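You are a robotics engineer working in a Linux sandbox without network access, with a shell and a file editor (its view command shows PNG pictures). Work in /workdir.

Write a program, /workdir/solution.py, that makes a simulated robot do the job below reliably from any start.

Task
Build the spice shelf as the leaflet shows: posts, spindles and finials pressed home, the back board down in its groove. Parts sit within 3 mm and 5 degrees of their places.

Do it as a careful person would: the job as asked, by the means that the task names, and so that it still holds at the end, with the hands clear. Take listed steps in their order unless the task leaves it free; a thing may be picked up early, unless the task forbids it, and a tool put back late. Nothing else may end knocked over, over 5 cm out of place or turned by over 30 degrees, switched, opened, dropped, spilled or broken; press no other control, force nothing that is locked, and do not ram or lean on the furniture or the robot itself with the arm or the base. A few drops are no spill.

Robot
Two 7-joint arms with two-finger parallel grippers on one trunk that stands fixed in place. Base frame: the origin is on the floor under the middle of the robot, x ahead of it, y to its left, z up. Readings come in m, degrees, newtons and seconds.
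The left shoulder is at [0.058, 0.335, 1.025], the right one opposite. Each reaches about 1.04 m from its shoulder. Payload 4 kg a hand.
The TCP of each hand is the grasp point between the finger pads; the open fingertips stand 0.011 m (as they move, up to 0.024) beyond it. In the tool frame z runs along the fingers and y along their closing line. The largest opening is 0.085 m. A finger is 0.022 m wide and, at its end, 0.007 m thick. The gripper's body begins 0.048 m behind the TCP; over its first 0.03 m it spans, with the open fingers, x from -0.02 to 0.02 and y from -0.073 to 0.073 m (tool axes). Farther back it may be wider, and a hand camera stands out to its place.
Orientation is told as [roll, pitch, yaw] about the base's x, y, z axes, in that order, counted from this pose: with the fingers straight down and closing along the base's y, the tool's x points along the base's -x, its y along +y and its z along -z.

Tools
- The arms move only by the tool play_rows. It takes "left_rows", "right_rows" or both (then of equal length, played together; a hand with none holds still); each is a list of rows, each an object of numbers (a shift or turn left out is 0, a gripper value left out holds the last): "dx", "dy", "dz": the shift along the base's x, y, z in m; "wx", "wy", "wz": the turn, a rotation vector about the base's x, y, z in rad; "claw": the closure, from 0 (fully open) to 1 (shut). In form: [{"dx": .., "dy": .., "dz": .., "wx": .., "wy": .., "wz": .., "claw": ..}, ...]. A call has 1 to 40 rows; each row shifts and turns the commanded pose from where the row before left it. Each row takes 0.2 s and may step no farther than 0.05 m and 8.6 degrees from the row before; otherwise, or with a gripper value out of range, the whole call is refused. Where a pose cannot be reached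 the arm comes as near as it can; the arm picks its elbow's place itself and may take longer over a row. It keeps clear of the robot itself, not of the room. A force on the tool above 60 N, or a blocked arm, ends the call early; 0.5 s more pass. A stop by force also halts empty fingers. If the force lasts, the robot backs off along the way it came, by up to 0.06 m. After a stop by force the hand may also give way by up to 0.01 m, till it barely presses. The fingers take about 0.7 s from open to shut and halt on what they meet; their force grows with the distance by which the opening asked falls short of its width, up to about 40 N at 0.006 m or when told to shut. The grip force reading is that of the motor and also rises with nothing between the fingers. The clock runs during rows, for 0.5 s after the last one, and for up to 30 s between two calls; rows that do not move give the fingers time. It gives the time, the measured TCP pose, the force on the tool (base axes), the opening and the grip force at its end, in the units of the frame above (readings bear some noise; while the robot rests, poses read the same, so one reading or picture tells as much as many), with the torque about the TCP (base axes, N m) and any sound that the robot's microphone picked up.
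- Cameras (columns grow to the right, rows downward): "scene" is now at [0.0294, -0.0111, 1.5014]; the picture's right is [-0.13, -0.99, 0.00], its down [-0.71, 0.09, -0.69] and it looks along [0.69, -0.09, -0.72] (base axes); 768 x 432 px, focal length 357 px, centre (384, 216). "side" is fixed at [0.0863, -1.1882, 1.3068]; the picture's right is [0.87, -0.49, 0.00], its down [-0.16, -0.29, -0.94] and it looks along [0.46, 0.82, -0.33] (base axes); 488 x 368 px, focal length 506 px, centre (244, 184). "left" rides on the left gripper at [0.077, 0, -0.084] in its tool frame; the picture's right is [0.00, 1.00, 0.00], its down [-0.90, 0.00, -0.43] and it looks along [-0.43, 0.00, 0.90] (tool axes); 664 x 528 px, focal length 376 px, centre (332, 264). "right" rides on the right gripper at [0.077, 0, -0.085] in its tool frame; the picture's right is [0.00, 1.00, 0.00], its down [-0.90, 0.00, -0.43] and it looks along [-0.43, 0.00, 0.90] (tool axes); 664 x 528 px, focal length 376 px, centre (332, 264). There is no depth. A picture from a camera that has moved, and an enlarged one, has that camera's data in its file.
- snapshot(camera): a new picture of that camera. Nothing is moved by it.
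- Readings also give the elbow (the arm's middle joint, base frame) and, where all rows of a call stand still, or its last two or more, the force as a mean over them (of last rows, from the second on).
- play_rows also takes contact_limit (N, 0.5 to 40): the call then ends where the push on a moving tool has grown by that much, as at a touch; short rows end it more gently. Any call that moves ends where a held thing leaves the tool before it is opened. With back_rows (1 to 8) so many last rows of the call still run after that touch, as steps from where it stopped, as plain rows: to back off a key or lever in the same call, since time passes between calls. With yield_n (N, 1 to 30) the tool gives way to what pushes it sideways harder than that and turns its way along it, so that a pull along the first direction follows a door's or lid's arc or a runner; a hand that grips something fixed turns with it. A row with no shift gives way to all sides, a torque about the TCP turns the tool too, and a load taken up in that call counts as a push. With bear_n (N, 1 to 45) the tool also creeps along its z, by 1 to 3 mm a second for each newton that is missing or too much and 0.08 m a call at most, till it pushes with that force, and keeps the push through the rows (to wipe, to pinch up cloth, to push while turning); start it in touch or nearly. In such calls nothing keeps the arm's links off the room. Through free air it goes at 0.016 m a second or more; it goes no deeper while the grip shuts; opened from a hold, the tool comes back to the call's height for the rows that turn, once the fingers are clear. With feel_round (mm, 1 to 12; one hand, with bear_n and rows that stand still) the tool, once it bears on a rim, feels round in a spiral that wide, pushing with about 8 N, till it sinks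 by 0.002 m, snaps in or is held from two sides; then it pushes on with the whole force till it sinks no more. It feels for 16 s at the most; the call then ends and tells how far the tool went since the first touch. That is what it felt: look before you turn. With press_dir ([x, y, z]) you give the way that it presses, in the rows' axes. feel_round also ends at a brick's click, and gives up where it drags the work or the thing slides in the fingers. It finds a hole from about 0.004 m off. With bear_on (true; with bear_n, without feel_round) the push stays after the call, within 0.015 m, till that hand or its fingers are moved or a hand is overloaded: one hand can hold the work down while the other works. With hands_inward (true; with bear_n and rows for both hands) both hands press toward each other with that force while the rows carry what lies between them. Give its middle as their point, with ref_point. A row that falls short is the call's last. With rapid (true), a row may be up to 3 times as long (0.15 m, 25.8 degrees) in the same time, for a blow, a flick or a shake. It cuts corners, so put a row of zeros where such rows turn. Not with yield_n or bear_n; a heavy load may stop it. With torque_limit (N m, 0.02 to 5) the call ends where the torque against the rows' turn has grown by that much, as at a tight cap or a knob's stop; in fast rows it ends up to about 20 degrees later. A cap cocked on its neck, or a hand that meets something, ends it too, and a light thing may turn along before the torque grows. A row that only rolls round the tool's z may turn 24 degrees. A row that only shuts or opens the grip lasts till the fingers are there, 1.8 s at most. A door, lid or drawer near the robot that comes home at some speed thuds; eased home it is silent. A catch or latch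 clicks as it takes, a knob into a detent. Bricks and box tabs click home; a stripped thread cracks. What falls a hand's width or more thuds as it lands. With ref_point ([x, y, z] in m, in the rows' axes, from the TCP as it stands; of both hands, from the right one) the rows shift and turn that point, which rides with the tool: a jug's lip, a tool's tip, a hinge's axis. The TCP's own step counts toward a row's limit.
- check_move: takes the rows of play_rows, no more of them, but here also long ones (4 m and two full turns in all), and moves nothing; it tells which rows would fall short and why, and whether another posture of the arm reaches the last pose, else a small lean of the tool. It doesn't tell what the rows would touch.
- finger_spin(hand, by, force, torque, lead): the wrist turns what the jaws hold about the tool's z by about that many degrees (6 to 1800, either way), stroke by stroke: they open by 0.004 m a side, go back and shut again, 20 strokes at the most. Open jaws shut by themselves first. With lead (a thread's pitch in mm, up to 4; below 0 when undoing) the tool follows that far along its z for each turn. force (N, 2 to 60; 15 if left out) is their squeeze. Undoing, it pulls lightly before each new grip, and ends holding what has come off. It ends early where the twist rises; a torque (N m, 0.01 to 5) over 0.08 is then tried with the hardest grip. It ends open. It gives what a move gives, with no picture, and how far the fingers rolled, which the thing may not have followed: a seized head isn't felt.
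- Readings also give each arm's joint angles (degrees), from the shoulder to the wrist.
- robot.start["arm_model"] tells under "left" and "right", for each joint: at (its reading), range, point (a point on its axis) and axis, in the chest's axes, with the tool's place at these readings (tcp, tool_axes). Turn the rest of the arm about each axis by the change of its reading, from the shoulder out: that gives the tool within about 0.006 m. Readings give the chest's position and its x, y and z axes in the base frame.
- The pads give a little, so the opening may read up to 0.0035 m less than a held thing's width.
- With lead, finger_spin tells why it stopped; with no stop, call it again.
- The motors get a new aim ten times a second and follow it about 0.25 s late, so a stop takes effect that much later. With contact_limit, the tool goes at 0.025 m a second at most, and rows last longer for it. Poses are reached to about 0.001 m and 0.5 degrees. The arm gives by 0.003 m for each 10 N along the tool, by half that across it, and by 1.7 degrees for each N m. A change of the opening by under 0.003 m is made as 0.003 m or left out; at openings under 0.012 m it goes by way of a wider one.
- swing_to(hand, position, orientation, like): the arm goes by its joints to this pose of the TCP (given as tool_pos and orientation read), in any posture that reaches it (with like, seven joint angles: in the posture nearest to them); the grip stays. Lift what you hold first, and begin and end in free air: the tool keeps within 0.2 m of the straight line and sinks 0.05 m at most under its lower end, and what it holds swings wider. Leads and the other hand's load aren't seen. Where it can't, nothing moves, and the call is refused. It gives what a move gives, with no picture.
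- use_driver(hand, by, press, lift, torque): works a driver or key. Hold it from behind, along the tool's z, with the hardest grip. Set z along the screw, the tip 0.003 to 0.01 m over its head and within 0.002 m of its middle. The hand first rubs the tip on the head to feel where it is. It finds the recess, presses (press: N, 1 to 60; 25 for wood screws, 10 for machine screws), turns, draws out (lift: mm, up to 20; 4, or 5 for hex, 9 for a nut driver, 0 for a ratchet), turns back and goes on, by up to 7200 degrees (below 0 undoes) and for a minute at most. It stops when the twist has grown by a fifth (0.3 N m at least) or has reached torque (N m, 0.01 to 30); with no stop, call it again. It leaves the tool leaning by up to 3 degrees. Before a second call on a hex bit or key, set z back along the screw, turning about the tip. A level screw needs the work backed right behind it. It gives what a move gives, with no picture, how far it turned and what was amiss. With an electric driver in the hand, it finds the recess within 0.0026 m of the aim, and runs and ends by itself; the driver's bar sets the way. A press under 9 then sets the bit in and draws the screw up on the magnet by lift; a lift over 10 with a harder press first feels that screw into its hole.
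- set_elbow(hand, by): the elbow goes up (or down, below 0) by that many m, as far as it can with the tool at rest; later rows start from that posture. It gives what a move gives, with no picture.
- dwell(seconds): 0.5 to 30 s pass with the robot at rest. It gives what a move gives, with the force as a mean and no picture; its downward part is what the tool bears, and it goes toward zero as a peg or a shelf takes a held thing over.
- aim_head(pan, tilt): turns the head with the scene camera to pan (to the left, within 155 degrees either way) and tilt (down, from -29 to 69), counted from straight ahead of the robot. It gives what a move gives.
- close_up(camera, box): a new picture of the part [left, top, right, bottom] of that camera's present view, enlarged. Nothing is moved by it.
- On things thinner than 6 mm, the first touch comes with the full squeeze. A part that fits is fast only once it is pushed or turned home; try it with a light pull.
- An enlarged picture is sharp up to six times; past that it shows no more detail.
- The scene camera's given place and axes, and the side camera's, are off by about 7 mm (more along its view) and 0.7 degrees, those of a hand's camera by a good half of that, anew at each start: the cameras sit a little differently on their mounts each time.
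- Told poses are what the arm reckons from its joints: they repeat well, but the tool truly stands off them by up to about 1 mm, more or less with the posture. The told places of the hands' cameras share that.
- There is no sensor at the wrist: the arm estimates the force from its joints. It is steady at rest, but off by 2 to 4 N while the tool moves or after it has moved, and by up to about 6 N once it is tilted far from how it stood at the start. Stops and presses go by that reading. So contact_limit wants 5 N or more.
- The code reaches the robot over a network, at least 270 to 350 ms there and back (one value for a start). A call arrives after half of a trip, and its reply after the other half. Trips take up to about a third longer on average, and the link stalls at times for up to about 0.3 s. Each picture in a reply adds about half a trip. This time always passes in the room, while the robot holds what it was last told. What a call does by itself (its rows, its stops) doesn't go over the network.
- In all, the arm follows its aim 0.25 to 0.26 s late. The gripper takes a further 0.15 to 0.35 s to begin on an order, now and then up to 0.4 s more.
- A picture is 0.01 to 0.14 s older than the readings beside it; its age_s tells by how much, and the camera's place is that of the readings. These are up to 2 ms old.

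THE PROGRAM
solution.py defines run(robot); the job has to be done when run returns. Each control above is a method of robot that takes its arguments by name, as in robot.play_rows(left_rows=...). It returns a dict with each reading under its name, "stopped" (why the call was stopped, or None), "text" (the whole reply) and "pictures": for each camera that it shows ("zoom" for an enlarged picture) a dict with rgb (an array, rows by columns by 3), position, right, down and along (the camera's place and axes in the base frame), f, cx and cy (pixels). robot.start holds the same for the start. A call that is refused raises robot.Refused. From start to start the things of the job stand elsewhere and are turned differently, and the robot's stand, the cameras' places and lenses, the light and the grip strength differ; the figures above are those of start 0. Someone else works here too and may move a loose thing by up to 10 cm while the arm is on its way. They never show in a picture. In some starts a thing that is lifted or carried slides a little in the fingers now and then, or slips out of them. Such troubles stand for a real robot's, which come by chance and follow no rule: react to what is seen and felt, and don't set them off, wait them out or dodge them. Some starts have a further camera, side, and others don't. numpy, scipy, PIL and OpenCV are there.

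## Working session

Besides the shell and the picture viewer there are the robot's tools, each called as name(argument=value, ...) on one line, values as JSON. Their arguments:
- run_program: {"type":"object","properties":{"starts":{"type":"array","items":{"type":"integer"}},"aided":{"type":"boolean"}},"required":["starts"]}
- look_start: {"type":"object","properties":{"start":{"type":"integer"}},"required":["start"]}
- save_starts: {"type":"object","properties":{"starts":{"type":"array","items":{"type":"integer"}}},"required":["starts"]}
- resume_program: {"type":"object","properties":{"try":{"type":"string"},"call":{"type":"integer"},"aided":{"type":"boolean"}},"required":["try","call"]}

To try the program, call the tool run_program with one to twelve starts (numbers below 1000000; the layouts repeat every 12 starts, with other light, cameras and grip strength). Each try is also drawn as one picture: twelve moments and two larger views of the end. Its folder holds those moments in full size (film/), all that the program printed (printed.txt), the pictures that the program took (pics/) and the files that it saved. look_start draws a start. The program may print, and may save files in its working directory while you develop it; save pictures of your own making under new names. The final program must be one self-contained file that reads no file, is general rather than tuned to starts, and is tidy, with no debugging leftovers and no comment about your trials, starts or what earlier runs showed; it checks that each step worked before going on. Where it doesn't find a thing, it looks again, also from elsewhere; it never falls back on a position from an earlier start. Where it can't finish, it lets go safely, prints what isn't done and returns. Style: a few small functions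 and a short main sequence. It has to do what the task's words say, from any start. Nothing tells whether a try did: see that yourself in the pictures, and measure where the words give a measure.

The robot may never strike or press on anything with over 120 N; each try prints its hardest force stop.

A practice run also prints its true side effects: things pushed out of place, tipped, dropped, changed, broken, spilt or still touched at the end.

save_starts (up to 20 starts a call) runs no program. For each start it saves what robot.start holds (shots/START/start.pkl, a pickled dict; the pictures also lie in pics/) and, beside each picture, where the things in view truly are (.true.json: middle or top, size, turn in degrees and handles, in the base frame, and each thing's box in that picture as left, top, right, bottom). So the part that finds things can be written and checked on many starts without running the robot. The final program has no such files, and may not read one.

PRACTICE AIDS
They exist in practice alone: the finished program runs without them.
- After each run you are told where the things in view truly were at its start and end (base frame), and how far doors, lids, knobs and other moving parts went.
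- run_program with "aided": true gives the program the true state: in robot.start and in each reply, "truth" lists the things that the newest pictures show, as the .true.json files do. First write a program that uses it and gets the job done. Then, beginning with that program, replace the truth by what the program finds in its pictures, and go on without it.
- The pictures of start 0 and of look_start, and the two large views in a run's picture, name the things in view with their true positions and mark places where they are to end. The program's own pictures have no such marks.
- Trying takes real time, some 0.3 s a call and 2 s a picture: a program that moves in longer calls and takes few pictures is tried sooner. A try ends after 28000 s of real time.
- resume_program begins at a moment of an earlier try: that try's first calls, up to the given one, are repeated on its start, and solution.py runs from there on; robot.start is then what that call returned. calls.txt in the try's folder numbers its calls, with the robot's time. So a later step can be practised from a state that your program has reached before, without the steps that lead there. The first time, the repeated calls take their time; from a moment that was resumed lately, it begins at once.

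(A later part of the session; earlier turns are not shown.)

```bash
cd /workdir && cat src/a_base.py src/b_kit.py
```

```text
"""Builds the spice shelf of the leaflet: posts, spindles, rail, finials and back board.

Everything is reckoned in the kit's frame: the origin is the middle of the shelf board's top,
x points from the rail toward the back board, y along the shelf to the left and z up (metres).
"""
import contextlib
import itertools

import cv2
import numpy as np
from scipy.ndimage import gaussian_filter1d
from scipy.optimize import least_squares, minimize
from scipy.spatial.transform import Rotation

X, Y, Z = np.eye(3)


class Unfinished(Exception):
    """A step can't be done."""


class Dropped(Exception):
    """The part has left the fingers."""


# ---------------------------------------------------------------- the kit's dimensions

SHELF_HEIGHT, TRAY, TABLE = 0.77, -0.018, -0.030
HOLE_Y = np.array([-0.162, -0.12, -0.08, -0.04, 0.0, 0.04, 0.08, 0.12, 0.162])
HOLES = np.array([[-0.038, y, 0.0] for y in HOLE_Y])
HOLE_RADII = np.where(abs(HOLE_Y) > 0.15, 0.005, 0.0032)
SHOULDER, RAIL_THICKNESS, GROOVE_DEPTH = 0.045, 0.012, 0.01
RAIL_HOLES = HOLES * Y + RAIL_THICKNESS * Z
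RAIL_RADII = np.where(abs(HOLE_Y) > 0.15, 0.0045, 0.0036)
RAIL_REST, RAIL_HOME = np.array([-0.11, 0, -0.006]), np.array([-0.038, 0, SHOULDER])
BOARD_REST, BOARD_HOME = np.array([0.11, 0, TRAY]), np.array([0.0375, 0, -GROOVE_DEPTH])
SPINDLE_RESTS = np.array([(-0.04, y, -0.006) for y in (0.232, 0.278, 0.324, 0.37)]
                         + [(0.035, y, -0.006) for y in (0.255, 0.301, 0.347)])
# Boxes as x from, x to, y from, y to, top. First those that a part can lie on: the shelf, the tray, the
# table, the holders, the cleats and the blocks. Then the pegs and the room for the leaflet.
FLOORS = np.array(
    [(-0.055, 0.055, -0.18, 0.18, 0), (-0.145, 0.145, -0.42, 0.42, TRAY), (-1, 1, -1, 1, TABLE),
     (0.02, 0.05, -0.36, -0.24, -0.006), (-0.055, -0.025, 0.21, 0.392, -0.006), (0.02, 0.05, 0.233, 0.369, -0.006),
     (-0.02, 0.02, -0.194, 0.194, -0.006)]
    + [(-0.068, 0.068, y - 0.023, y + 0.023, -0.006) for y in (-0.127, 0.127)]
    + [(-0.132, -0.088, y - 0.008, y + 0.008, -0.006) for y in (-0.06, 0.06)]
    + [(0.088, 0.132, y - 0.012, y + 0.012, 0.002) for y in (-0.12, 0.12)])
FIXTURES = np.r_[FLOORS, [(-0.045, -0.039, y - 0.003, y + 0.003, -0.009) for y in (-0.27, -0.33)],
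                 [(x, 0.5, -0.33, 0.33, top) for x, top in ((0.165, 0.03), (0.185, 0.09), (0.21, 0.25))]]
RAIL_FLOOR = (-0.12, -0.1, -0.176, 0.176, 0.006)


# ---------------------------------------------------------------- geometry

def unit(v):
    return v / np.linalg.norm(v, axis=-1, keepdims=True)


def turn(rotvec):
    return Rotation.from_rotvec(rotvec).as_matrix()


def rotvec(R):
    return Rotation.from_matrix(R).as_rotvec()


def frame(R=np.eye(3), p=(0, 0, 0)):
    T = np.eye(4)
    T[:3, :3], T[:3, 3] = R, p
    return T


def inverse(T):
    return frame(T[:3, :3].T, -T[:3, :3].T @ T[:3, 3])


def apply(T, points):
    return np.asarray(points) @ T[:3, :3].T + T[:3, 3]


def shifted(T, by):
    return frame(T[:3, :3], T[:3, 3] + by)


def pivoted(T, rotation, point):
    return frame(turn(rotation), point) @ shifted(T, -point)


def heading(degrees):
    return np.array([np.cos(np.radians(degrees)), np.sin(np.radians(degrees)), 0.0])


def leaning(azimuth, tilt, roll=0.0):
    """Tool axes with the fingers leaning toward azimuth; at roll 0 the camera is on top."""
    a, t, r = np.radians([azimuth, tilt, roll])
    return turn(a * Z) @ turn(-t * Y) @ np.diag([1.0, -1, -1]) @ turn(r * Z)


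def corners(x0, x1, y0, y1, z0, z1):
    return np.array(list(itertools.product((x0, x1), (y0, y1), (z0, z1))))


def floor_under(points, floors=FLOORS):
    x0, x1, y0, y1, top = np.transpose(floors)
    x, y = points[..., :1], points[..., 1:2]
    return np.where((x0 < x) & (x < x1) & (y0 < y) & (y < y1), top, TABLE).max(-1)


OAK = np.array([corners(*box[:4] + 0.0015 * np.array([-1, 1, -1, 1]), TRAY, box[4]) for box in FLOORS if box[4] > TRAY]
               + [corners(-0.122, -0.098, -0.178, 0.178, -0.008, 0.006)])
PLAIN_OAK = np.array([corners(*box[:4] + 0.003 * np.array([1, -1, 1, -1]), box[4], box[4])
                      for box in np.r_[[(-0.055, 0.032, -0.18, 0.18, 0)], FLOORS[3:6]]])


class View:
    """A picture with its camera's pose (right, down, along, position)."""

    def __init__(self, picture, correct=lambda T: T):
        axes = np.stack([picture["right"], picture["down"], picture["along"]], 1)
        self.told = frame(Rotation.from_matrix(axes).as_matrix(), picture["position"])
        self.pose = correct(self.told)
        self.f, self.centre = picture["f"], np.array([picture["cx"], picture["cy"]])
        self.rgb = np.asarray(picture["rgb"], np.float32)
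        self.size = np.array(self.rgb.shape[1::-1])

    @property
    def eye(self):
        return self.pose[:3, 3]

    def project(self, points, pose=None):
        q = apply(inverse(self.pose if pose is None else pose), points)
        return self.centre + self.f * q[..., :2] / np.maximum(q[..., 2:], 1e-3)

    def shows(self, points, border=3):
        uv = self.project(points)
        return ((uv > border) & (uv < self.size - border)).all(-1)

    def spot(self, pixel, height):
        """The point at a height that a pixel shows."""
        ray = self.pose[:3, :3] @ np.r_[(pixel - self.centre) / self.f, 1]
        return self.eye + ray * (height - self.eye[2]) / ray[2]

    def sample(self, uv, image=None):
        uv = np.asarray(uv, np.float32) - 0.5
        return cv2.remap(self.rgb if image is None else image, uv[..., 0], uv[..., 1],
                         cv2.INTER_LINEAR, borderMode=cv2.BORDER_REPLICATE)


def grid(low, high, z, step):
    xs, ys = (np.arange(a, b, step) for a, b in zip(low, high))
    return np.stack(np.broadcast_arrays(xs[:, None], ys[None], z), -1)


def tints(rgb):
    """Brightness, redness and yellowness on a log scale: light and colour cast only shift them."""
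    r, g, b = np.moveaxis(np.log(rgb + 6.0), -1, 0)
    return np.stack([(r + g) / 2, r - g, g - b], -1).astype(np.float32)


# ---------------------------------------------------------------- finding the kit

def kit_template(points):
    """Redness and yellowness of the kit at points of its plane, seen from the robot's side."""
    x, y = points[..., 0], abs(points[..., 1])
    tint = np.zeros(x.shape + (2,), np.float32)
    tint[(abs(x + 0.015) < 0.143) & (y < 0.412)] = 0.21, 0.29
    tint[(abs(x + 0.007) < 0.062) & (y < 0.18)] = 0.31, 0.23
    tint[(abs(x + 0.11) < 0.014) & (y < 0.176)] = 0.31, 0.23
    tint[(x > 0.095) & (x < 0.19 - 1.2 * y ** 2) & (y < 0.17)] = -0.05, 0.33
    return tint


def match_kit(view, height):
    """The kit's pose that fits a head picture (base frame) best, and how well it fits."""
    step, best = 0.005, (-1.0, None)
    floor = grid((-0.4, -1.4), (1.5, 1.4), height, step)
    seen = view.sample(view.project(floor), tints(view.rgb))[..., 1:].copy()
    seen[~view.shows(floor)] = 0
    around = grid((-0.52, -0.52), (0.52, 0.52), 0, step)
    for yaw in np.radians(np.arange(-90, 91, 3)):
        points = around @ turn(yaw * Z)
        mask = ((abs(points[..., 0]) < 0.2) & (abs(points[..., 1]) < 0.47)).astype(np.float32)
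        model = kit_template(points)
        model = (model - model[mask > 0].mean(0)) * mask[..., None]
        sums = [cv2.matchTemplate(c, mask, cv2.TM_CCORR)
                for c in (seen[..., 0], seen[..., 1], (seen ** 2).sum(-1))]
        spread = sums[2] - (sums[0] ** 2 + sums[1] ** 2) / mask.sum()
        score = cv2.matchTemplate(seen, model, cv2.TM_CCORR) / np.sqrt(
            (model ** 2).sum() * np.maximum(spread, 0.005 * mask.sum()))
        i, j = np.unravel_index(score.argmax(), score.shape)
        if score[i, j] > best[0]:
            best = score[i, j], frame(turn(yaw * Z), floor[i, j] + (0.52, 0.52, 0))
    return best


def find_kit(robot):
    """The kit's rough pose in the base frame; the head looks round for it if need be."""
    picture = robot.start["pictures"]["scene"]
    for pan in (0, 40, -40, 0):
        score, kit = match_kit(View(picture), SHELF_HEIGHT)
        print('kit', round(score, 2), kit[:3, 3]) #dev
        if score > 0.5:
            return kit
        robot.aim_head(pan=pan, tilt=45)
        picture = robot.snapshot(camera="scene")["pictures"]["scene"]
    raise Unfinished("the kit can't be found")


def find_rim(view, centre, radius, search):
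    """The middle of the dark round hole nearest to centre, in its plane; None if it is hidden."""
    step = radius / 12
    points = centre + grid(*np.outer([-1, 1], [search + 1.6 * radius] * 2), 0, step)
    if not view.shows(centre, border=12):
        return None
    red = np.ascontiguousarray(view.rgb[..., 0])
    apart = np.hypot(*np.mgrid[-18:19, -18:19]) / 12
    inner, outer = (apart < 1) & (apart > 0.4), (apart > 1) & (apart < 1.5)
    kernel = (outer / outer.sum() - inner / inner.sum()).astype(np.float32)
    contrast = cv2.matchTemplate(np.log(view.sample(view.project(points), red) + 8), kernel, cv2.TM_CCORR)
    i, j = np.unravel_index(contrast.argmax(), contrast.shape)
    if contrast[i, j] < 0.2:
        return None
    centre = points[i + 18, j + 18]
    rays = np.array([heading(a) for a in range(0, 360, 8)])
    basis = np.c_[rays[:, :2], np.ones(len(rays))]
    radii = radius + np.linspace(-0.0013, 0.0013, 53)
    for _ in range(2):
        lines = view.sample(view.project(centre + rays[:, None] * radii[:, None]), red)
        rise = np.maximum(gaussian_filter1d(lines, 2, order=1), 0) ** 4 + 1e-9
        edge = rise @ radii / rise.sum(1)
        fit = least_squares(lambda c: basis @ c - edge * 1e3, [0, 0, radius * 1e3], loss="cauchy", f_scale=0.1)
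        centre = centre + np.r_[fit.x[:2], 0] / 1e3
    round_enough = np.percentile(abs(fit.fun), 80) < 0.2 and abs(fit.x[2] / 1e3 - radius) < 0.0007
    return centre if round_enough else None


def find_holes(view, holes, radii, search):
    """Those of the holes that a picture shows, and their pixels."""
    rims = [find_rim(view, hole, radius, search) for hole, radius in zip(holes, radii)]
    seen = [i for i, rim in enumerate(rims) if rim is not None]
    return holes[seen], view.project(np.reshape([rims[i] for i in seen], (-1, 3)))


def fit_holes(view, holes, pixels, slack):
    """The motion that lays holes onto their pixels; slack is its likely shift and turn about their middle."""
    def motion(v):
        return frame(turn(v[3:]), holes.mean(0) + v[:3]) @ frame(p=-holes.mean(0))

    def misses(v):
        return np.r_[(view.project(apply(motion(v * slack), holes)) - pixels).ravel() / 0.4, v]

    return motion(least_squares(misses, np.zeros(6), loss="soft_l1").x * slack)


def match_holes(view):
    """The shift and turn that lay the model's two rows of holes onto those in a hand picture."""
    red = np.log(view.rgb[..., 0] + 8)
    radius = view.f * 0.003 / view.eye[2]
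    spots = cv2.GaussianBlur(red, (0, 0), 1.6 * radius) - cv2.GaussianBlur(red, (0, 0), 0.7 * radius)
    spots = cv2.dilate(np.clip(spots, 0, 0.25), np.ones((5, 5), np.uint8))
    holes = np.r_[HOLES, HOLES + (-0.072, 0, 0.006)]
    best = -1.0, None
    for yaw, height in itertools.product(np.radians(np.arange(-4, 4.1, 0.5)), np.arange(-0.03, 0.031, 0.005)):
        shifts = grid((-0.06, -0.036), (0.06, 0.036), height, 0.002).reshape(-1, 1, 3)
        points = holes @ turn(yaw * Z).T + shifts
        score = (view.sample(view.project(points), spots) * view.shows(points)).sum(1)
        if score.max() > best[0]:
            best = score.max(), frame(turn(yaw * Z), shifts[score.argmax(), 0])
    return best[1]
```

```bash
cd /workdir && cat src/c_parts.py src/d_arm.py
```

```text
# ---------------------------------------------------------------- the turned parts

class Kind:
    """A part's shape in its own frame. solids: convex pieces, by their corners; boxes: they take it
    in; tint: its brightness, redness and yellowness (least, most) over those of the tray."""

    def __init__(self, name, solids, boxes, tint=()):
        self.name, self.solids, self.boxes, self.tint = name, np.array(solids), np.array(boxes), np.array(tint)
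        self.length, self.centre = np.ptp(self.solids, axis=(0, 1)).max(), self.solids[..., 2].mean()
        self.points = np.array([point for box in self.boxes.reshape(-1, 3, 2) for point in itertools.product(
            *(np.linspace(low, high, 2 + int((high - low) / 0.016)) for low, high in box))])

    def middle(self, pose):
        return apply(pose, Z * self.centre)


class Turned(Kind):
    """profile: (height, radius) in mm from the lower end; pin: how far that end goes into its
    hole; grips: heights at which it may be held; sockets: places where it can stand."""

    def __init__(self, name, count, profile, pin, grips, sockets, tint):
        height, radius = np.array(profile).T / 1e3
        rings = radius[:, None, None] * [heading(a) for a in range(0, 360, 15)] + height[:, None, None] * Z
        r, thin, top = radius.max(), radius[-2 if pin else -1], height[-1]
        super().__init__(name, np.concatenate([rings[:-1], rings[1:]], 1),
                         [(-r, r, -r, r, pin, min(pin + SHOULDER, top)), (-thin, thin, -thin, thin, 0, top)], tint)
        along = np.linspace(0, top, 200)
        self.centre = np.average(along, weights=np.interp(along, height, radius) ** 2)
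        self.count, self.pin, self.grips, self.sockets, self.radius = count, pin, grips, sockets, r
        along = np.arange(0.003, top - 0.002, 0.001)
        self.stations = along - self.centre
        self.radii = np.where((along > pin) & (along < pin + SHOULDER), r, thin)
        self.core = np.c_[np.outer(along, Z), np.interp(along, height, radius)]

    def standing(self, point):
        return frame(p=point - self.pin * Z)

    def laid(self, middle, axis):
        axis, across = unit(axis), unit(np.cross(Z, axis))
        return frame(np.stack([np.cross(across, axis), across, axis], 1), middle - axis * self.centre)

    def lying(self, point, azimuth):
        """Its pose with its middle over a point, bridging whatever is under it."""
        least = floor_under(point + self.stations[:, None] * heading(azimuth)) + self.radii
        behind, ahead = np.ix_(self.stations < 0, self.stations > 0)
        slope = (least[ahead] - least[behind]) / (self.stations[ahead] - self.stations[behind])
        height = least[behind] - slope * self.stations[behind]
        return self.laid(np.r_[point[:2], height.max()], heading(azimuth) + slope.flat[height.argmax()] * Z)


POST = Turned(
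    "post", 2, pin=0.009, grips=(0.04, 0.046, 0.032, 0.024, 0.052, 0.013), sockets=HOLES[[8, 0]],
    profile=[(0, 3.3), (1.8, 4.75), (9, 4.75), (9, 10), (17, 10), (20, 8), (31.5, 9.8), (43, 8), (46, 10),
             (54, 10), (54, 4), (73, 4), (76, 2.3)],
    tint=[(-9, 9), (0.08, 0.6), (-0.25, 0.3)])
SPINDLE = Turned(
    "spindle", 7, pin=0.009, grips=(0.03, 0.025, 0.052, 0.011), sockets=np.r_[SPINDLE_RESTS, HOLES],
    profile=[(0, 1.7), (2, 3), (9, 3), (9, 6.5), (13, 6.5), (15, 4.6), (19, 6), (25, 6.8), (34, 5.9),
             (45.5, 4.4), (49.5, 6.5), (54, 6.5), (54, 3), (60.5, 3), (63, 1.6)],
    tint=[(-0.8, 9), (-0.18, 0.0), (-0.23, -0.025)])
FINIAL = Turned(
    "finial", 2, pin=0.0, grips=(0.0125,), sockets=POST.sockets + (SHOULDER + RAIL_THICKNESS) * Z,
    profile=[(0, 8), (3, 8), (4, 7.2), (8.5, 9.3), (12.5, 10), (17.5, 8.7), (22, 5)],
    tint=[(-9, 9), (-0.2, 0.4), (0.3, 3.0)])
SPINDLE_ROW = Kind("spindles", [solid for hole in HOLES[1:-1] for solid in apply(SPINDLE.standing(hole), SPINDLE.solids)],
                   SPINDLE.boxes, SPINDLE.tint)
RAIL = Kind("rail", [corners(-0.01, 0.01, -0.176, 0.176, 0, RAIL_THICKNESS)], [(-0.01, 0.01, -0.176, 0.176, 0, RAIL_THICKNESS)])
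BOARD = Kind("back board", [[(x, 0.165 * y, z) for x in (-0.004, 0.004) for y in np.linspace(-1, 1, 13)
                             for z in (0, 0.066 + 0.022 * np.cos(y * np.pi / 2))]],
             [(-0.004, 0.004, -y, y, 0, top) for y, top in ((0.165, 0.074), (0.125, 0.083), (0.07, 0.088))],
             [(-9, 9), (-0.45, -0.15), (-0.17, 0.25)])


class Part:
    def __init__(self, kind, pose):
        self.kind, self.pose, self.built = kind, pose, False

    @property
    def middle(self):
        return self.kind.middle(self.pose)

    @property
    def level(self):
        """False if it leans on a step, or lies so near one that it may."""
        axis = apply(self.pose, np.outer(np.linspace(-0.004, self.kind.length + 0.004, 30), Z))
        rise = floor_under(axis, np.r_[FLOORS, [RAIL_FLOOR]]).max() - floor_under(self.middle)
        return self.pose[2, 2] > 0.9 or (abs(self.pose[2, 2]) < 0.01 and rise <= 0)


def covered(view, solids):
    """The pixels that some convex solids cover: the window round them, and a mask of it."""
    uv = view.project(solids)
    low = np.clip(uv.min((0, 1)) - 12, 0, view.size - 2).astype(int)
    high = np.clip(uv.max((0, 1)) + 12, low + 2, view.size).astype(int)
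    fine = np.zeros(4 * (high - low)[::-1], np.uint8)
    for points in np.clip(4 * (uv - low), -3e4, 3e4).astype(np.int32):
        cv2.fillConvexPoly(fine, cv2.convexHull(points), 255)
    mask = cv2.resize(fine, tuple((high - low).tolist()), interpolation=cv2.INTER_AREA)
    return np.s_[low[1]:high[1], low[0]:high[0]], mask / np.float32(255)


def region(view, solids):
    whole = np.zeros(view.rgb.shape[:2], bool)
    window, mask = covered(view, solids)
    whole[window] = mask > 0
    return whole


def slopes(image, blur):
    """Each pixel's squared slope, and the cosine and sine of twice its direction times that."""
    image = cv2.GaussianBlur(image.astype(np.float32), (0, 0), blur)
    gx, gy = (np.atleast_3d(cv2.Sobel(image, -1, *order, scale=1 / 8)) for order in ((1, 0), (0, 1)))
    xx, yy, xy = ((a * b).sum(-1) for a, b in ((gx, gx), (gy, gy), (gx, gy)))
    return xx + yy, np.stack([xx - yy, 2 * xy], -1)


class Evidence:
    """What a picture says for and against a part at a pose: by its colour and by its outline.
    A post has the colour of the shelf and the holders; on those it shows as a rough patch."""

    def __init__(self, view, kind):
        self.view, self.kind = view, kind
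        tint = tints(cv2.GaussianBlur(view.rgb, (0, 0), 1.0)) - view.tray_tint
        inside = np.minimum(tint - kind.tint[:, 0], kind.tint[:, 1] - tint).min(-1)
        self.votes = np.clip(inside / 0.04, -1, 1).astype(np.float32)
        if kind is FINIAL:
            self.votes = cv2.morphologyEx(self.votes, cv2.MORPH_CLOSE, np.ones((int(view.f / 75) | 1,) * 2))
        weights, blur = ((0.5, 3, 3), 1.6) if kind is SPINDLE else ((1, 2, 1), 1.2)
        power, directions = slopes(tints(view.rgb) * weights, blur)
        if kind is POST:
            rough = cv2.morphologyEx(np.sqrt(power), cv2.MORPH_CLOSE, np.ones((int(0.0045 * view.f / view.eye[2]) | 1,) * 2))
            most = np.where(region(view, PLAIN_OAK) & ~view.hidden, np.clip(rough / 0.012 - 2, -1, 1), ~region(view, OAK))
            self.votes = np.minimum(self.votes, most)
        self.votes[view.hidden & ((self.votes < 0) | (kind is SPINDLE))] = 0
        self.edges = directions / (cv2.dilate(power, np.ones((5, 5))) + 0.015 ** 2)[..., None]

    def outline(self, pose):
        return covered(self.view, apply(pose, self.kind.solids))

    def terms(self, pose):
        """The sum of the colour votes and the length of outline that lies on edges; the most of both."""
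        window, mask = self.outline(pose)
        power, directions = slopes(mask, 1.2)
        length = np.sqrt(power)
        along = (directions * self.edges[window]).sum(-1) / (length + 1e-3)
        return np.array([[(self.votes[window] * mask).sum(), along.sum()], [mask.sum(), length.sum()]])

    def score(self, pose):
        middle = self.kind.middle(pose)
        weight = 0.012 * self.view.f / np.linalg.norm(middle - self.view.eye)
        return self.terms(pose)[0] @ (1, weight)

    def quality(self, pose):
        found, most = self.terms(pose)
        return found / (most + 1)

    def accepts(self, pose):
        colour, edge = self.quality(pose)
        print('      q', self.kind.name, mm(self.kind.middle(pose)), pose[:3, 2].round(2), round(colour, 2), round(edge, 2)) #dev
        return min(colour, edge) > 0.28 and colour + 3 * edge > 1.4 and self.view.shows(self.kind.middle(pose), border=15)

    def blank(self, part):
        """Takes a part that is accounted for out of the picture; one of another colour may hide what is sought."""
        window, mask = covered(self.view, apply(part.pose, part.kind.solids))
        hidden = cv2.dilate(mask, np.ones((5, 5))) > 0
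        if part.kind is self.kind or (part.kind, self.kind) == (RAIL, POST):
            self.votes[window][hidden], self.edges[window][hidden] = 0, 0
        self.votes[window][hidden] = self.votes[window][hidden].clip(0)

    def likeness(self, azimuth):
        """For each pixel, roughly how well a part fits that lies there and points this way."""
        middle = self.view.spot(self.view.centre, 0)
        window, mask = self.outline(self.kind.laid(middle, heading(azimuth)))
        power, directions = slopes(mask, 1.2)
        length = np.sqrt(power)
        kernel = np.dstack([mask / mask.sum(), 3 * directions / (length[..., None] + 1e-3) / length.sum()])
        anchor = (self.view.centre - (window[1].start, window[0].start)).astype(int).tolist()
        return sum(cv2.filter2D(image, -1, kernel[..., i].copy(), anchor=anchor, borderType=cv2.BORDER_CONSTANT)
                   for i, image in enumerate([self.votes, *cv2.split(self.edges)]))

    def ridge(self, points):
        """How much each point stands out as the middle of something of the part's colour and thickness."""
        radius = self.view.f * self.kind.radius / self.view.eye[2]
        ridges = cv2.GaussianBlur(self.votes, (0, 0), 0.4 * radius) - cv2.GaussianBlur(self.votes, (0, 0), 2 * radius)
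        return self.view.sample(self.view.project(points), ridges)

    def refine(self, pose):
        """Slides and turns a part on the level till it fits best."""
        def nudged(v):
            return shifted(pivoted(pose, v[2] * Z, self.kind.middle(pose)), v * (1, 1, 0))

        return nudged(climb(lambda v: self.score(nudged(v)), np.zeros(3), [0.002, 0.002, 0.003 / self.kind.length]))


def climb(score, start, steps):
    for size in (1, 0.3):
        simplex = start + size * np.r_[np.zeros((1, len(steps))), np.diag(steps)]
        start = minimize(lambda v: -score(v), start, method="Nelder-Mead",
                         options={"initial_simplex": simplex, "maxfev": 15 * len(steps)}).x
    return start


def settled(view, kind, pixel, azimuth):
    """The pose of a lying part whose middle a pixel shows."""
    height = kind.radius
    for _ in range(3):
        pose = kind.lying(view.spot(pixel, height), azimuth)
        height = kind.middle(pose)[2]
    return pose


def fitted(evidence, pose):
    """Fits a part to the picture from a pose; one that lies is laid anew on what is under it."""
    view, kind = evidence.view, evidence.kind
    pose = evidence.refine(pose)
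    if pose[2, 2] > 0.9:
        return pose
    azimuth = np.degrees(np.arctan2(pose[1, 2], pose[0, 2]))
    return evidence.refine(settled(view, kind, view.project(kind.middle(pose)), azimuth))


def triangulate(evidences, point, span):
    """The pose of a part that lies or leans anyhow near a point, from pictures taken from several sides.
    A guess is the part's middle and a third of its length along its axis."""
    kind, chance = evidences[0].kind, np.random.default_rng(0)

    def score(guess):
        return sum(evidence.score(kind.laid(guess[:3], guess[3:])) for evidence in evidences)

    def ranked(guesses):
        guesses[:, 3:] = unit(guesses[:, 3:]) * kind.length / 3
        points = guesses[:, None, :3] + (kind.core[::5, 2:3] - kind.centre) * unit(guesses[:, None, 3:])
        ridges = np.array([evidence.ridge(points) for evidence in evidences])
        return guesses[np.argsort(-(ridges.min(0) + ridges.mean(0)) @ kind.core[::5, 3])]

    middles = point * (1, 1, 0) + chance.uniform((-span, -span, TABLE), (span, span, 0.04), (30000, 3))
    guesses, peaks = ranked(np.c_[middles, chance.normal(size=middles.shape)])[:1000], []
    while len(guesses) and len(peaks) < 3:
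        near = np.linalg.norm(guesses[:, :3] - guesses[0, :3], axis=1) < 0.03
        group, guesses = guesses[near], guesses[~near]
        for spread in (0.006, 0.003, 0.0015):
            group = ranked(chance.choice(group[:20], 1000) + chance.normal(0, spread, (1000, 6)))
        peaks.append(climb(score, group[0], [0.002] * 6))
    best = max(peaks, key=score)
    ends = [climb(score, climb(score, np.r_[best[:3], way * best[3:]], [0.002] * 6), [0.001] * 6) for way in (1, -1)]
    global MARGIN; MARGIN = abs(score(ends[0]) - score(ends[1])) / abs(score(ends[0])) #dev
    return kind.laid(*np.split(max(ends, key=score), 2))


def detect(evidence):
    """All the parts of a kind that a picture from above shows."""
    view, kind, found = evidence.view, evidence.kind, []

    def consider(seeds):
        pose = max((fitted(evidence, seed) for seed in seeds), key=evidence.score)
        if evidence.accepts(pose):
            found.append(Part(kind, pose))
            evidence.blank(found[-1])

    for socket in kind.sockets[view.shows(kind.sockets)]:
        if evidence.quality(kind.standing(socket)) @ (1, 3) > 0.7:
            consider([kind.standing(socket)])
    azimuths = np.arange(0, 360, 10 if kind.pin else 45)
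    maps = np.array([evidence.likeness(azimuth) for azimuth in azimuths])
    likely = maps.max(0)
    for _ in range(10):
        row, column = np.unravel_index(likely.argmax(), likely.shape)
        if likely[row, column] < 0.7:
            break
        pixel, azimuth = np.array([column, row]) + 0.5, azimuths[maps[:, row, column].argmax()]
        print('      peak', kind.name, pixel, likely[row, column].round(2)) #dev
        cv2.circle(likely, (int(column), int(row)), int(2.5 * view.f * kind.radius / view.eye[2]), 0, -1)
        seeds = [settled(view, kind, pixel, azimuth + spin) for spin in range(0, 360, 180 if kind.pin else 90)]
        middle = kind.middle(seeds[0])
        if middle[0] < 0.16:
            consider(seeds + ([] if kind.pin else [kind.standing(middle - kind.radius * Z)]))
    return found

# ---------------------------------------------------------------- one arm

UPPER_ARM, FOREARM, WRIST_TO_TCP = 0.4208, 0.3143, 0.3095
REACH, FULL_REACH, OPEN = 0.727, 0.736, 0.085
CAMERA = frame(np.array([[0, -0.9029, -0.43], [1, 0, 0], [0, -0.43, 0.9029]]), (0.077, 0, -0.0845))
PAD_CORNER = np.array([0.011, 0.0441, -0.0262])
TOOL_DOWN = np.diag([-1.0, 1, -1])


def wrapped(angle):
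    return (angle + np.pi) % (2 * np.pi) - np.pi


def fingertip(width):
    return np.interp(width, [0, 0.02, 0.04, 0.06, OPEN], [0.024, 0.0235, 0.0218, 0.0182, 0.011])


def hand_balls(width):
    """Balls (x, y, z, radius) in the tool's frame that take in the hand; the larger ones with room to spare."""
    h, tip = width / 2, fingertip(width)
    half = [(x, y, tip, 0) for x in np.linspace(-0.011, 0.011, 4) for y in (h, h + 0.007)]
    half += [(x, h + 0.0065, tip - z, 0.0065) for x in (-0.0055, 0.0055) for z in (0.011, 0.019, 0.027, 0.035)]
    half += [(0, h + 0.014, tip - 0.05, 0.017), (0, max(0.035, h + 0.012), tip - 0.072, 0.024), (0, 0.035, -0.08, 0.024),
             (0, 0.013, -0.07, 0.022), (0.055, 0.027, -0.152, 0.028)]
    middle = [(0, 0, -0.105, 0.044), (-0.04, 0, -0.097, 0.03), (0.08, 0, -0.092, 0.03)]
    middle += [(0, 0, -z, 0.055) for z in np.arange(0.15, 0.34, 0.045)]
    return np.r_[half, np.multiply(half, (1, -1, 1, 1)), middle]


def hand_mask(view, tool, width):
    """The pixels of a hand's own picture that its fingers may cover."""
    mask, balls = np.zeros(view.rgb.shape[:2], np.uint8), hand_balls(width)
    balls = balls[(balls[:, 2] > -0.075)]
    points = apply(tool, balls[:, :3])
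    for point, uv, radius in zip(points, view.project(points), balls[:, 3]):
        size = view.f * max(radius, 0.002) / np.linalg.norm(point - view.eye)
        cv2.circle(mask, (int(uv[0]), int(uv[1])), int(1.2 * size), 1, -1)
    return mask > 0


def find_pad(views, camera, side):
    """The pixel of the corner at which an open finger's bright metal meets its dark pad."""
    ends = views[0].project(PAD_CORNER * (1, side, 1) + np.array([0.03 * Z, 0 * Z, -0.005 * X]), camera)
    rim = np.concatenate([np.linspace(a, b, 12)[1:-1] for a, b in zip(ends, ends[1:])])
    outward = np.repeat(unit(np.diff(ends, axis=0))[:, ::-1] * (side, -side), 10, 0)
    shifts = grid((-35, -35), (35, 35), 0, 0.4).reshape(-1, 1, 3)[..., :2]
    light = np.mean([np.log(view.rgb.min(-1) + 20) for view in views], 0)
    rise = views[0].sample(rim + shifts + outward, light) - views[0].sample(rim + shifts - outward, light)
    return ends[1] + shifts[rise.reshape(-1, 2, 10).mean(2).clip(0).prod(1).argmax(), 0]


def sighting(point, R, distance):
    """The tool's pose, with axes R, in which the hand camera looks at a point from that far."""
    camera = frame(R) @ CAMERA
    return frame(R, point - camera[:3, 3] - camera[:3, 2] * distance)


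class Arm:
    """Moves one arm and takes its pictures, all in the kit's frame."""

    def __init__(self, robot, side, kit):
        self.robot, self.side, self.kit = robot, side, kit
        self.sign = 1 if side == "left" else -1
        self.reading = robot.start
        self.mount = np.eye(4)
        self.tray_tint = None
        self.heard, self.load, self.hold, self.picked = "", None, None, None
        self.base_shoulder = np.add(robot.start["chest position"], robot.start["arm_model"][side]["point"][1])
        self.base_aim = self.base_pose

    def read(self, name):
        return np.array(self.reading[f"{self.side}_{name}"])

    @property
    def base_pose(self):
        R = Rotation.from_euler("xyz", self.read("orientation"), degrees=True).as_matrix()
        return frame(R @ TOOL_DOWN, self.read("tool_pos"))

    @property
    def pose(self):
        return inverse(self.kit) @ self.base_pose

    @property
    def aim(self):
        """Where the tool would be with no load on it."""
        return inverse(self.kit) @ self.base_aim

    @property
    def shoulder(self):
        return apply(inverse(self.kit), self.base_shoulder)

    @property
    def force(self):
        return self.read("ft_force") @ self.kit[:3, :3]

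    @property
    def width(self):
        return float(self.read("grip_width"))

    @property
    def held(self):
        """The pose of the part in the fingers."""
        return self.pose @ self.hold

    @property
    def snapped(self):
        """Whether a part has been heard to snap home, and not to pop out again."""
        return self.heard.rfind("snap") > self.heard.rfind("pop")

    @property
    def balls(self):
        """Balls that take in the hand and what it holds."""
        points = apply(self.hold, self.load.kind.points) if self.load else np.zeros((0, 3))
        return np.r_[hand_balls(self.width), np.pad(points, ((0, 0), (0, 1)))]

    @property
    def rest(self):
        """A pose out to the side, clear of the other arm's way."""
        return inverse(self.kit) @ frame(leaning(35 * self.sign, 0), (0.39, 0.58 * self.sign, SHELF_HEIGHT + 0.3))

    def bearing(self, point):
        out = point - self.shoulder
        return np.degrees(np.arctan2(out[1], out[0]))

    def strain(self, poses, reach=REACH):
        """How awkward each pose is for the arm; infinite where it is out of reach."""
        x, z = poses[..., :3, 0], poses[..., :3, 2]
        wrist = poses[..., :3, 3] - WRIST_TO_TCP * z - self.shoulder
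        far = np.linalg.norm(wrist, axis=-1)
        ahead = wrist / far[..., None]
        across = unit(np.cross(Z, ahead))
        bend = np.clip((far ** 2 + FOREARM ** 2 - UPPER_ARM ** 2) / (2 * far * FOREARM), -1, 1)[..., None]
        forearm = ahead * bend - np.cross(ahead, across) * np.sqrt(1 - bend ** 2)
        pitch = (forearm * z).sum(-1)
        neutral = -across + ((across * z).sum(-1) / (1.001 + pitch))[..., None] * (forearm + z)
        roll = abs(np.degrees(np.arctan2((x * neutral).sum(-1), (poses[..., :3, 1] * neutral).sum(-1))))
        cost = (np.maximum(far - 0.69, 0) / 0.03) ** 2 + (np.maximum(0.42 - far, 0) / 0.1) ** 2 + (roll / 130) ** 4
        return np.where((far < reach) & (far > 0.3) & (pitch > -0.25) & (roll < 150), cost, np.inf)

    def within_reach(self, T):
        """The pose, drawn level toward the shoulder as far as the arm's length calls for."""
        reach = T[:3, 3] - WRIST_TO_TCP * T[:3, 2] - self.shoulder
        most = np.sqrt(max(REACH ** 2 - reach[2] ** 2, 0.01))
        return shifted(T, reach * (1, 1, 0) * min(most / np.hypot(*reach[:2]) - 1, 0))

    def roll_of(self, T):
        """The tool's lean, and its turn from the camera pointing away from the shoulder."""
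        axis = np.cross(-Z, T[:3, 2])
        lean = axis * np.arccos(np.clip(-T[2, 2], -1, 1)) / max(np.linalg.norm(axis), 1e-9)
        camera, out = turn(-lean) @ T[:3, 0], T[:3, 3] - WRIST_TO_TCP * T[:3, 2] - self.shoulder
        bearing = np.arctan2(out[1], out[0])
        return lean, bearing + wrapped(np.arctan2(camera[1], camera[0]) - bearing)

    def line(self, start, end, speed):
        """Poses 0.2 s apart from start to end; the wrist never rolls past its stop."""
        (lean0, yaw0), (lean1, yaw1) = self.roll_of(start), self.roll_of(end)
        if np.linalg.norm(rotvec(start[:3, :3].T @ end[:3, :3])) < 0.6:
            yaw1 = yaw0 + wrapped(yaw1 - yaw0)
        shift = end[:3, 3] - start[:3, 3]
        angle = np.linalg.norm(lean1 - lean0) + abs(yaw1 - yaw0)
        steps = int(np.ceil(max(np.linalg.norm(shift) / (0.2 * speed), angle / 0.14, 1e-6)))
        return [frame(turn(lean0 + s * (lean1 - lean0)) @ leaning(np.degrees(yaw0 + s * (yaw1 - yaw0)), 0),
                      start[:3, 3] + s * shift) for s in np.arange(1, steps + 1) / steps]

    def call(self, rows, **options):
        self.reading = self.robot.play_rows(**{f"{self.side}_rows": rows}, **options)
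        self.heard += self.reading["text"]
        if self.load and (self.width < 0.004 or "left the tool" in self.reading["text"]):
            show(self, '    play DROPPED') #dev
            self.load, self.base_aim = None, self.base_pose
            raise Dropped("a part slipped out of the fingers")

    def play(self, poses, loaded=False, **options):
        """Follows the poses; False if the robot stopped on the way. Unless the tool ends loaded,
        the next move is reckoned from where it came to rest."""
        for first in range(0, len(poses), 40):
            path = [self.base_aim] + [self.kit @ T for T in poses[first:first + 40]]
            steps = (np.r_[b[:3, 3] - a[:3, 3], rotvec(b[:3, :3] @ a[:3, :3].T)] for a, b in zip(path, path[1:]))
            self.call([dict(zip(("dx", "dy", "dz", "wx", "wy", "wz"), step.tolist())) for step in steps], **options)
            self.base_aim = path[-1]
            if self.reading["stopped"]:
                break
        show(self, '    play') #dev
        if self.reading["stopped"] or not loaded:
            self.base_aim = self.base_pose
        return not self.reading["stopped"]

    def move(self, *targets, speed=0.15, **options):
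        poses = [self.aim]
        for target in targets:
            poses += self.line(poses[-1], target, speed)
        return self.play(poses[1:] + poses[-1:] * 2, **options)

    def probe(self, shift, force):
        """Goes straight on till the push has grown by a force; True if it came to that."""
        start, along = self.aim, unit(shift)
        if self.move(shifted(start, shift), loaded=True, contact_limit=force):
            return False
        self.base_aim = self.kit @ shifted(start, along * ((self.pose - start)[:3, 3] @ along))
        return True

    def feel(self, force, radius):
        """Bears down and feels round for a hole; True if it found one."""
        self.call([{}] * 10, bear_n=force, feel_round=radius, press_dir=[0, 0, -1])
        self.base_aim = self.base_pose
        show(self, '    feel') #dev
        return self.snapped or "it sank" in self.reading["text"]

    def push(self, force, floor):
        """Presses down bit by bit, giving way to side loads, till a snap is heard, or the push has
        grown by a force, or the tool is down at a height; then eases off. True if it snapped."""
        free = self.force
        for _ in range(20):
            load = self.force - free
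            print('      push', load.round(1), mm(self.pose[:3, 3] - (0, 0, floor)), mm(self.aim[:3, 3] - self.pose[:3, 3])) #dev
            if self.snapped or load[2] > force or self.pose[2, 3] < floor:
                break
            self.play([shifted(self.aim, 0.0003 * load * (1, 1, 0) - 0.003 * Z)] * 3, loaded=True)
        self.play([self.pose] * 3)
        return self.snapped

    def pull(self, shift, force):
        """Draws the load upward bit by bit, on a straight line however the arm gives; False if it sticks."""
        start, free = self.pose[:3, 3], self.force
        for _ in range(20):
            done = (self.pose[2, 3] - start[2]) / shift[2]
            astray = self.pose[:3, 3] - start - done * shift
            print('      pull', (self.force - free).round(1), round(done, 2), mm(astray), mm(self.aim[:3, 3] - self.pose[:3, 3]), round(self.width * 1e3, 1), self.read('joint angles')[3]) #dev
            if done >= 1 or (free - self.force)[2] > force:
                break
            self.play([shifted(self.aim, 0.004 * unit(shift) - astray)] * 3, loaded=True)
        self.play([self.pose] * 3)
        return done >= 1

    def rise(self):
        self.move(self.within_reach(shifted(self.pose, 0.07 * Z)), speed=0.1)

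    def grip(self, width):
        self.call([{"claw": float(np.clip(1 - width / OPEN, 0, 1))}])
        show(self, '    grip') #dev

    def swing(self, target):
        """Goes to a pose in free air by the joints, and ends with the elbow up."""
        T = self.kit @ target
        out = T[:3, 3] - self.base_shoulder
        like = [-self.sign * float(np.degrees(np.arctan2(out[1], out[0]))), 20, 0, 85, 0, 75, 0]
        angles = Rotation.from_matrix(T[:3, :3] @ TOOL_DOWN).as_euler("xyz", degrees=True)
        self.reading = self.robot.swing_to(hand=self.side, position=T[:3, 3].tolist(),
                                           orientation=angles.tolist(), like=like)
        self.base_aim = self.base_pose
        show(self, '    swing') #dev

    def look(self):
        reply = self.robot.snapshot(camera=self.side)
        view = View(reply["pictures"][self.side])
        view.told[:3, 3] = self.read("tool_pos") + view.told[:3, :3] @ CAMERA[:3, :3].T @ CAMERA[:3, 3]
        view.pose = inverse(self.kit) @ view.told @ self.mount
        view.hidden, view.tray_tint = hand_mask(view, self.pose, self.width), self.tray_tint
        record(self, view, reply) #dev
        return view

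    def adjust(self, sightings, pads=()):
        """Fits the kit's pose and the camera's mount to the holes and the pads that some pictures show.
        Gives the misfit that is left."""
        def poses(v):
            return self.kit @ frame(turn(v[3] * Z), v[:3]), frame(turn(v[7:]), v[4:7])

        def misses(v):
            kit, mount = poses(v)
            pixels = [view.project(holes, inverse(kit) @ view.told @ mount) - uv for view, holes, uv in sightings]
            pixels += [2 * (view.project([corner], CAMERA @ mount) - uv) for view, corner, uv in pads]
            return np.r_[np.concatenate(pixels).ravel() / 0.4, v[4:7] / 0.004, v[7:] / 0.005]

        fit = least_squares(misses, np.zeros(10), x_scale=1e-3, loss="soft_l1")
        self.kit, self.mount = poses(fit.x)
        print('  adjust', [len(s[1]) for s in sightings], self.kit[:3, 3], np.degrees(rotvec(self.kit[:3, :3]))[2].round(2), mm(self.mount[:3, 3]), np.percentile(abs(fit.fun), 80).round(2), 'CAL' if pads else '') #dev
        return np.percentile(abs(fit.fun), 80)
```

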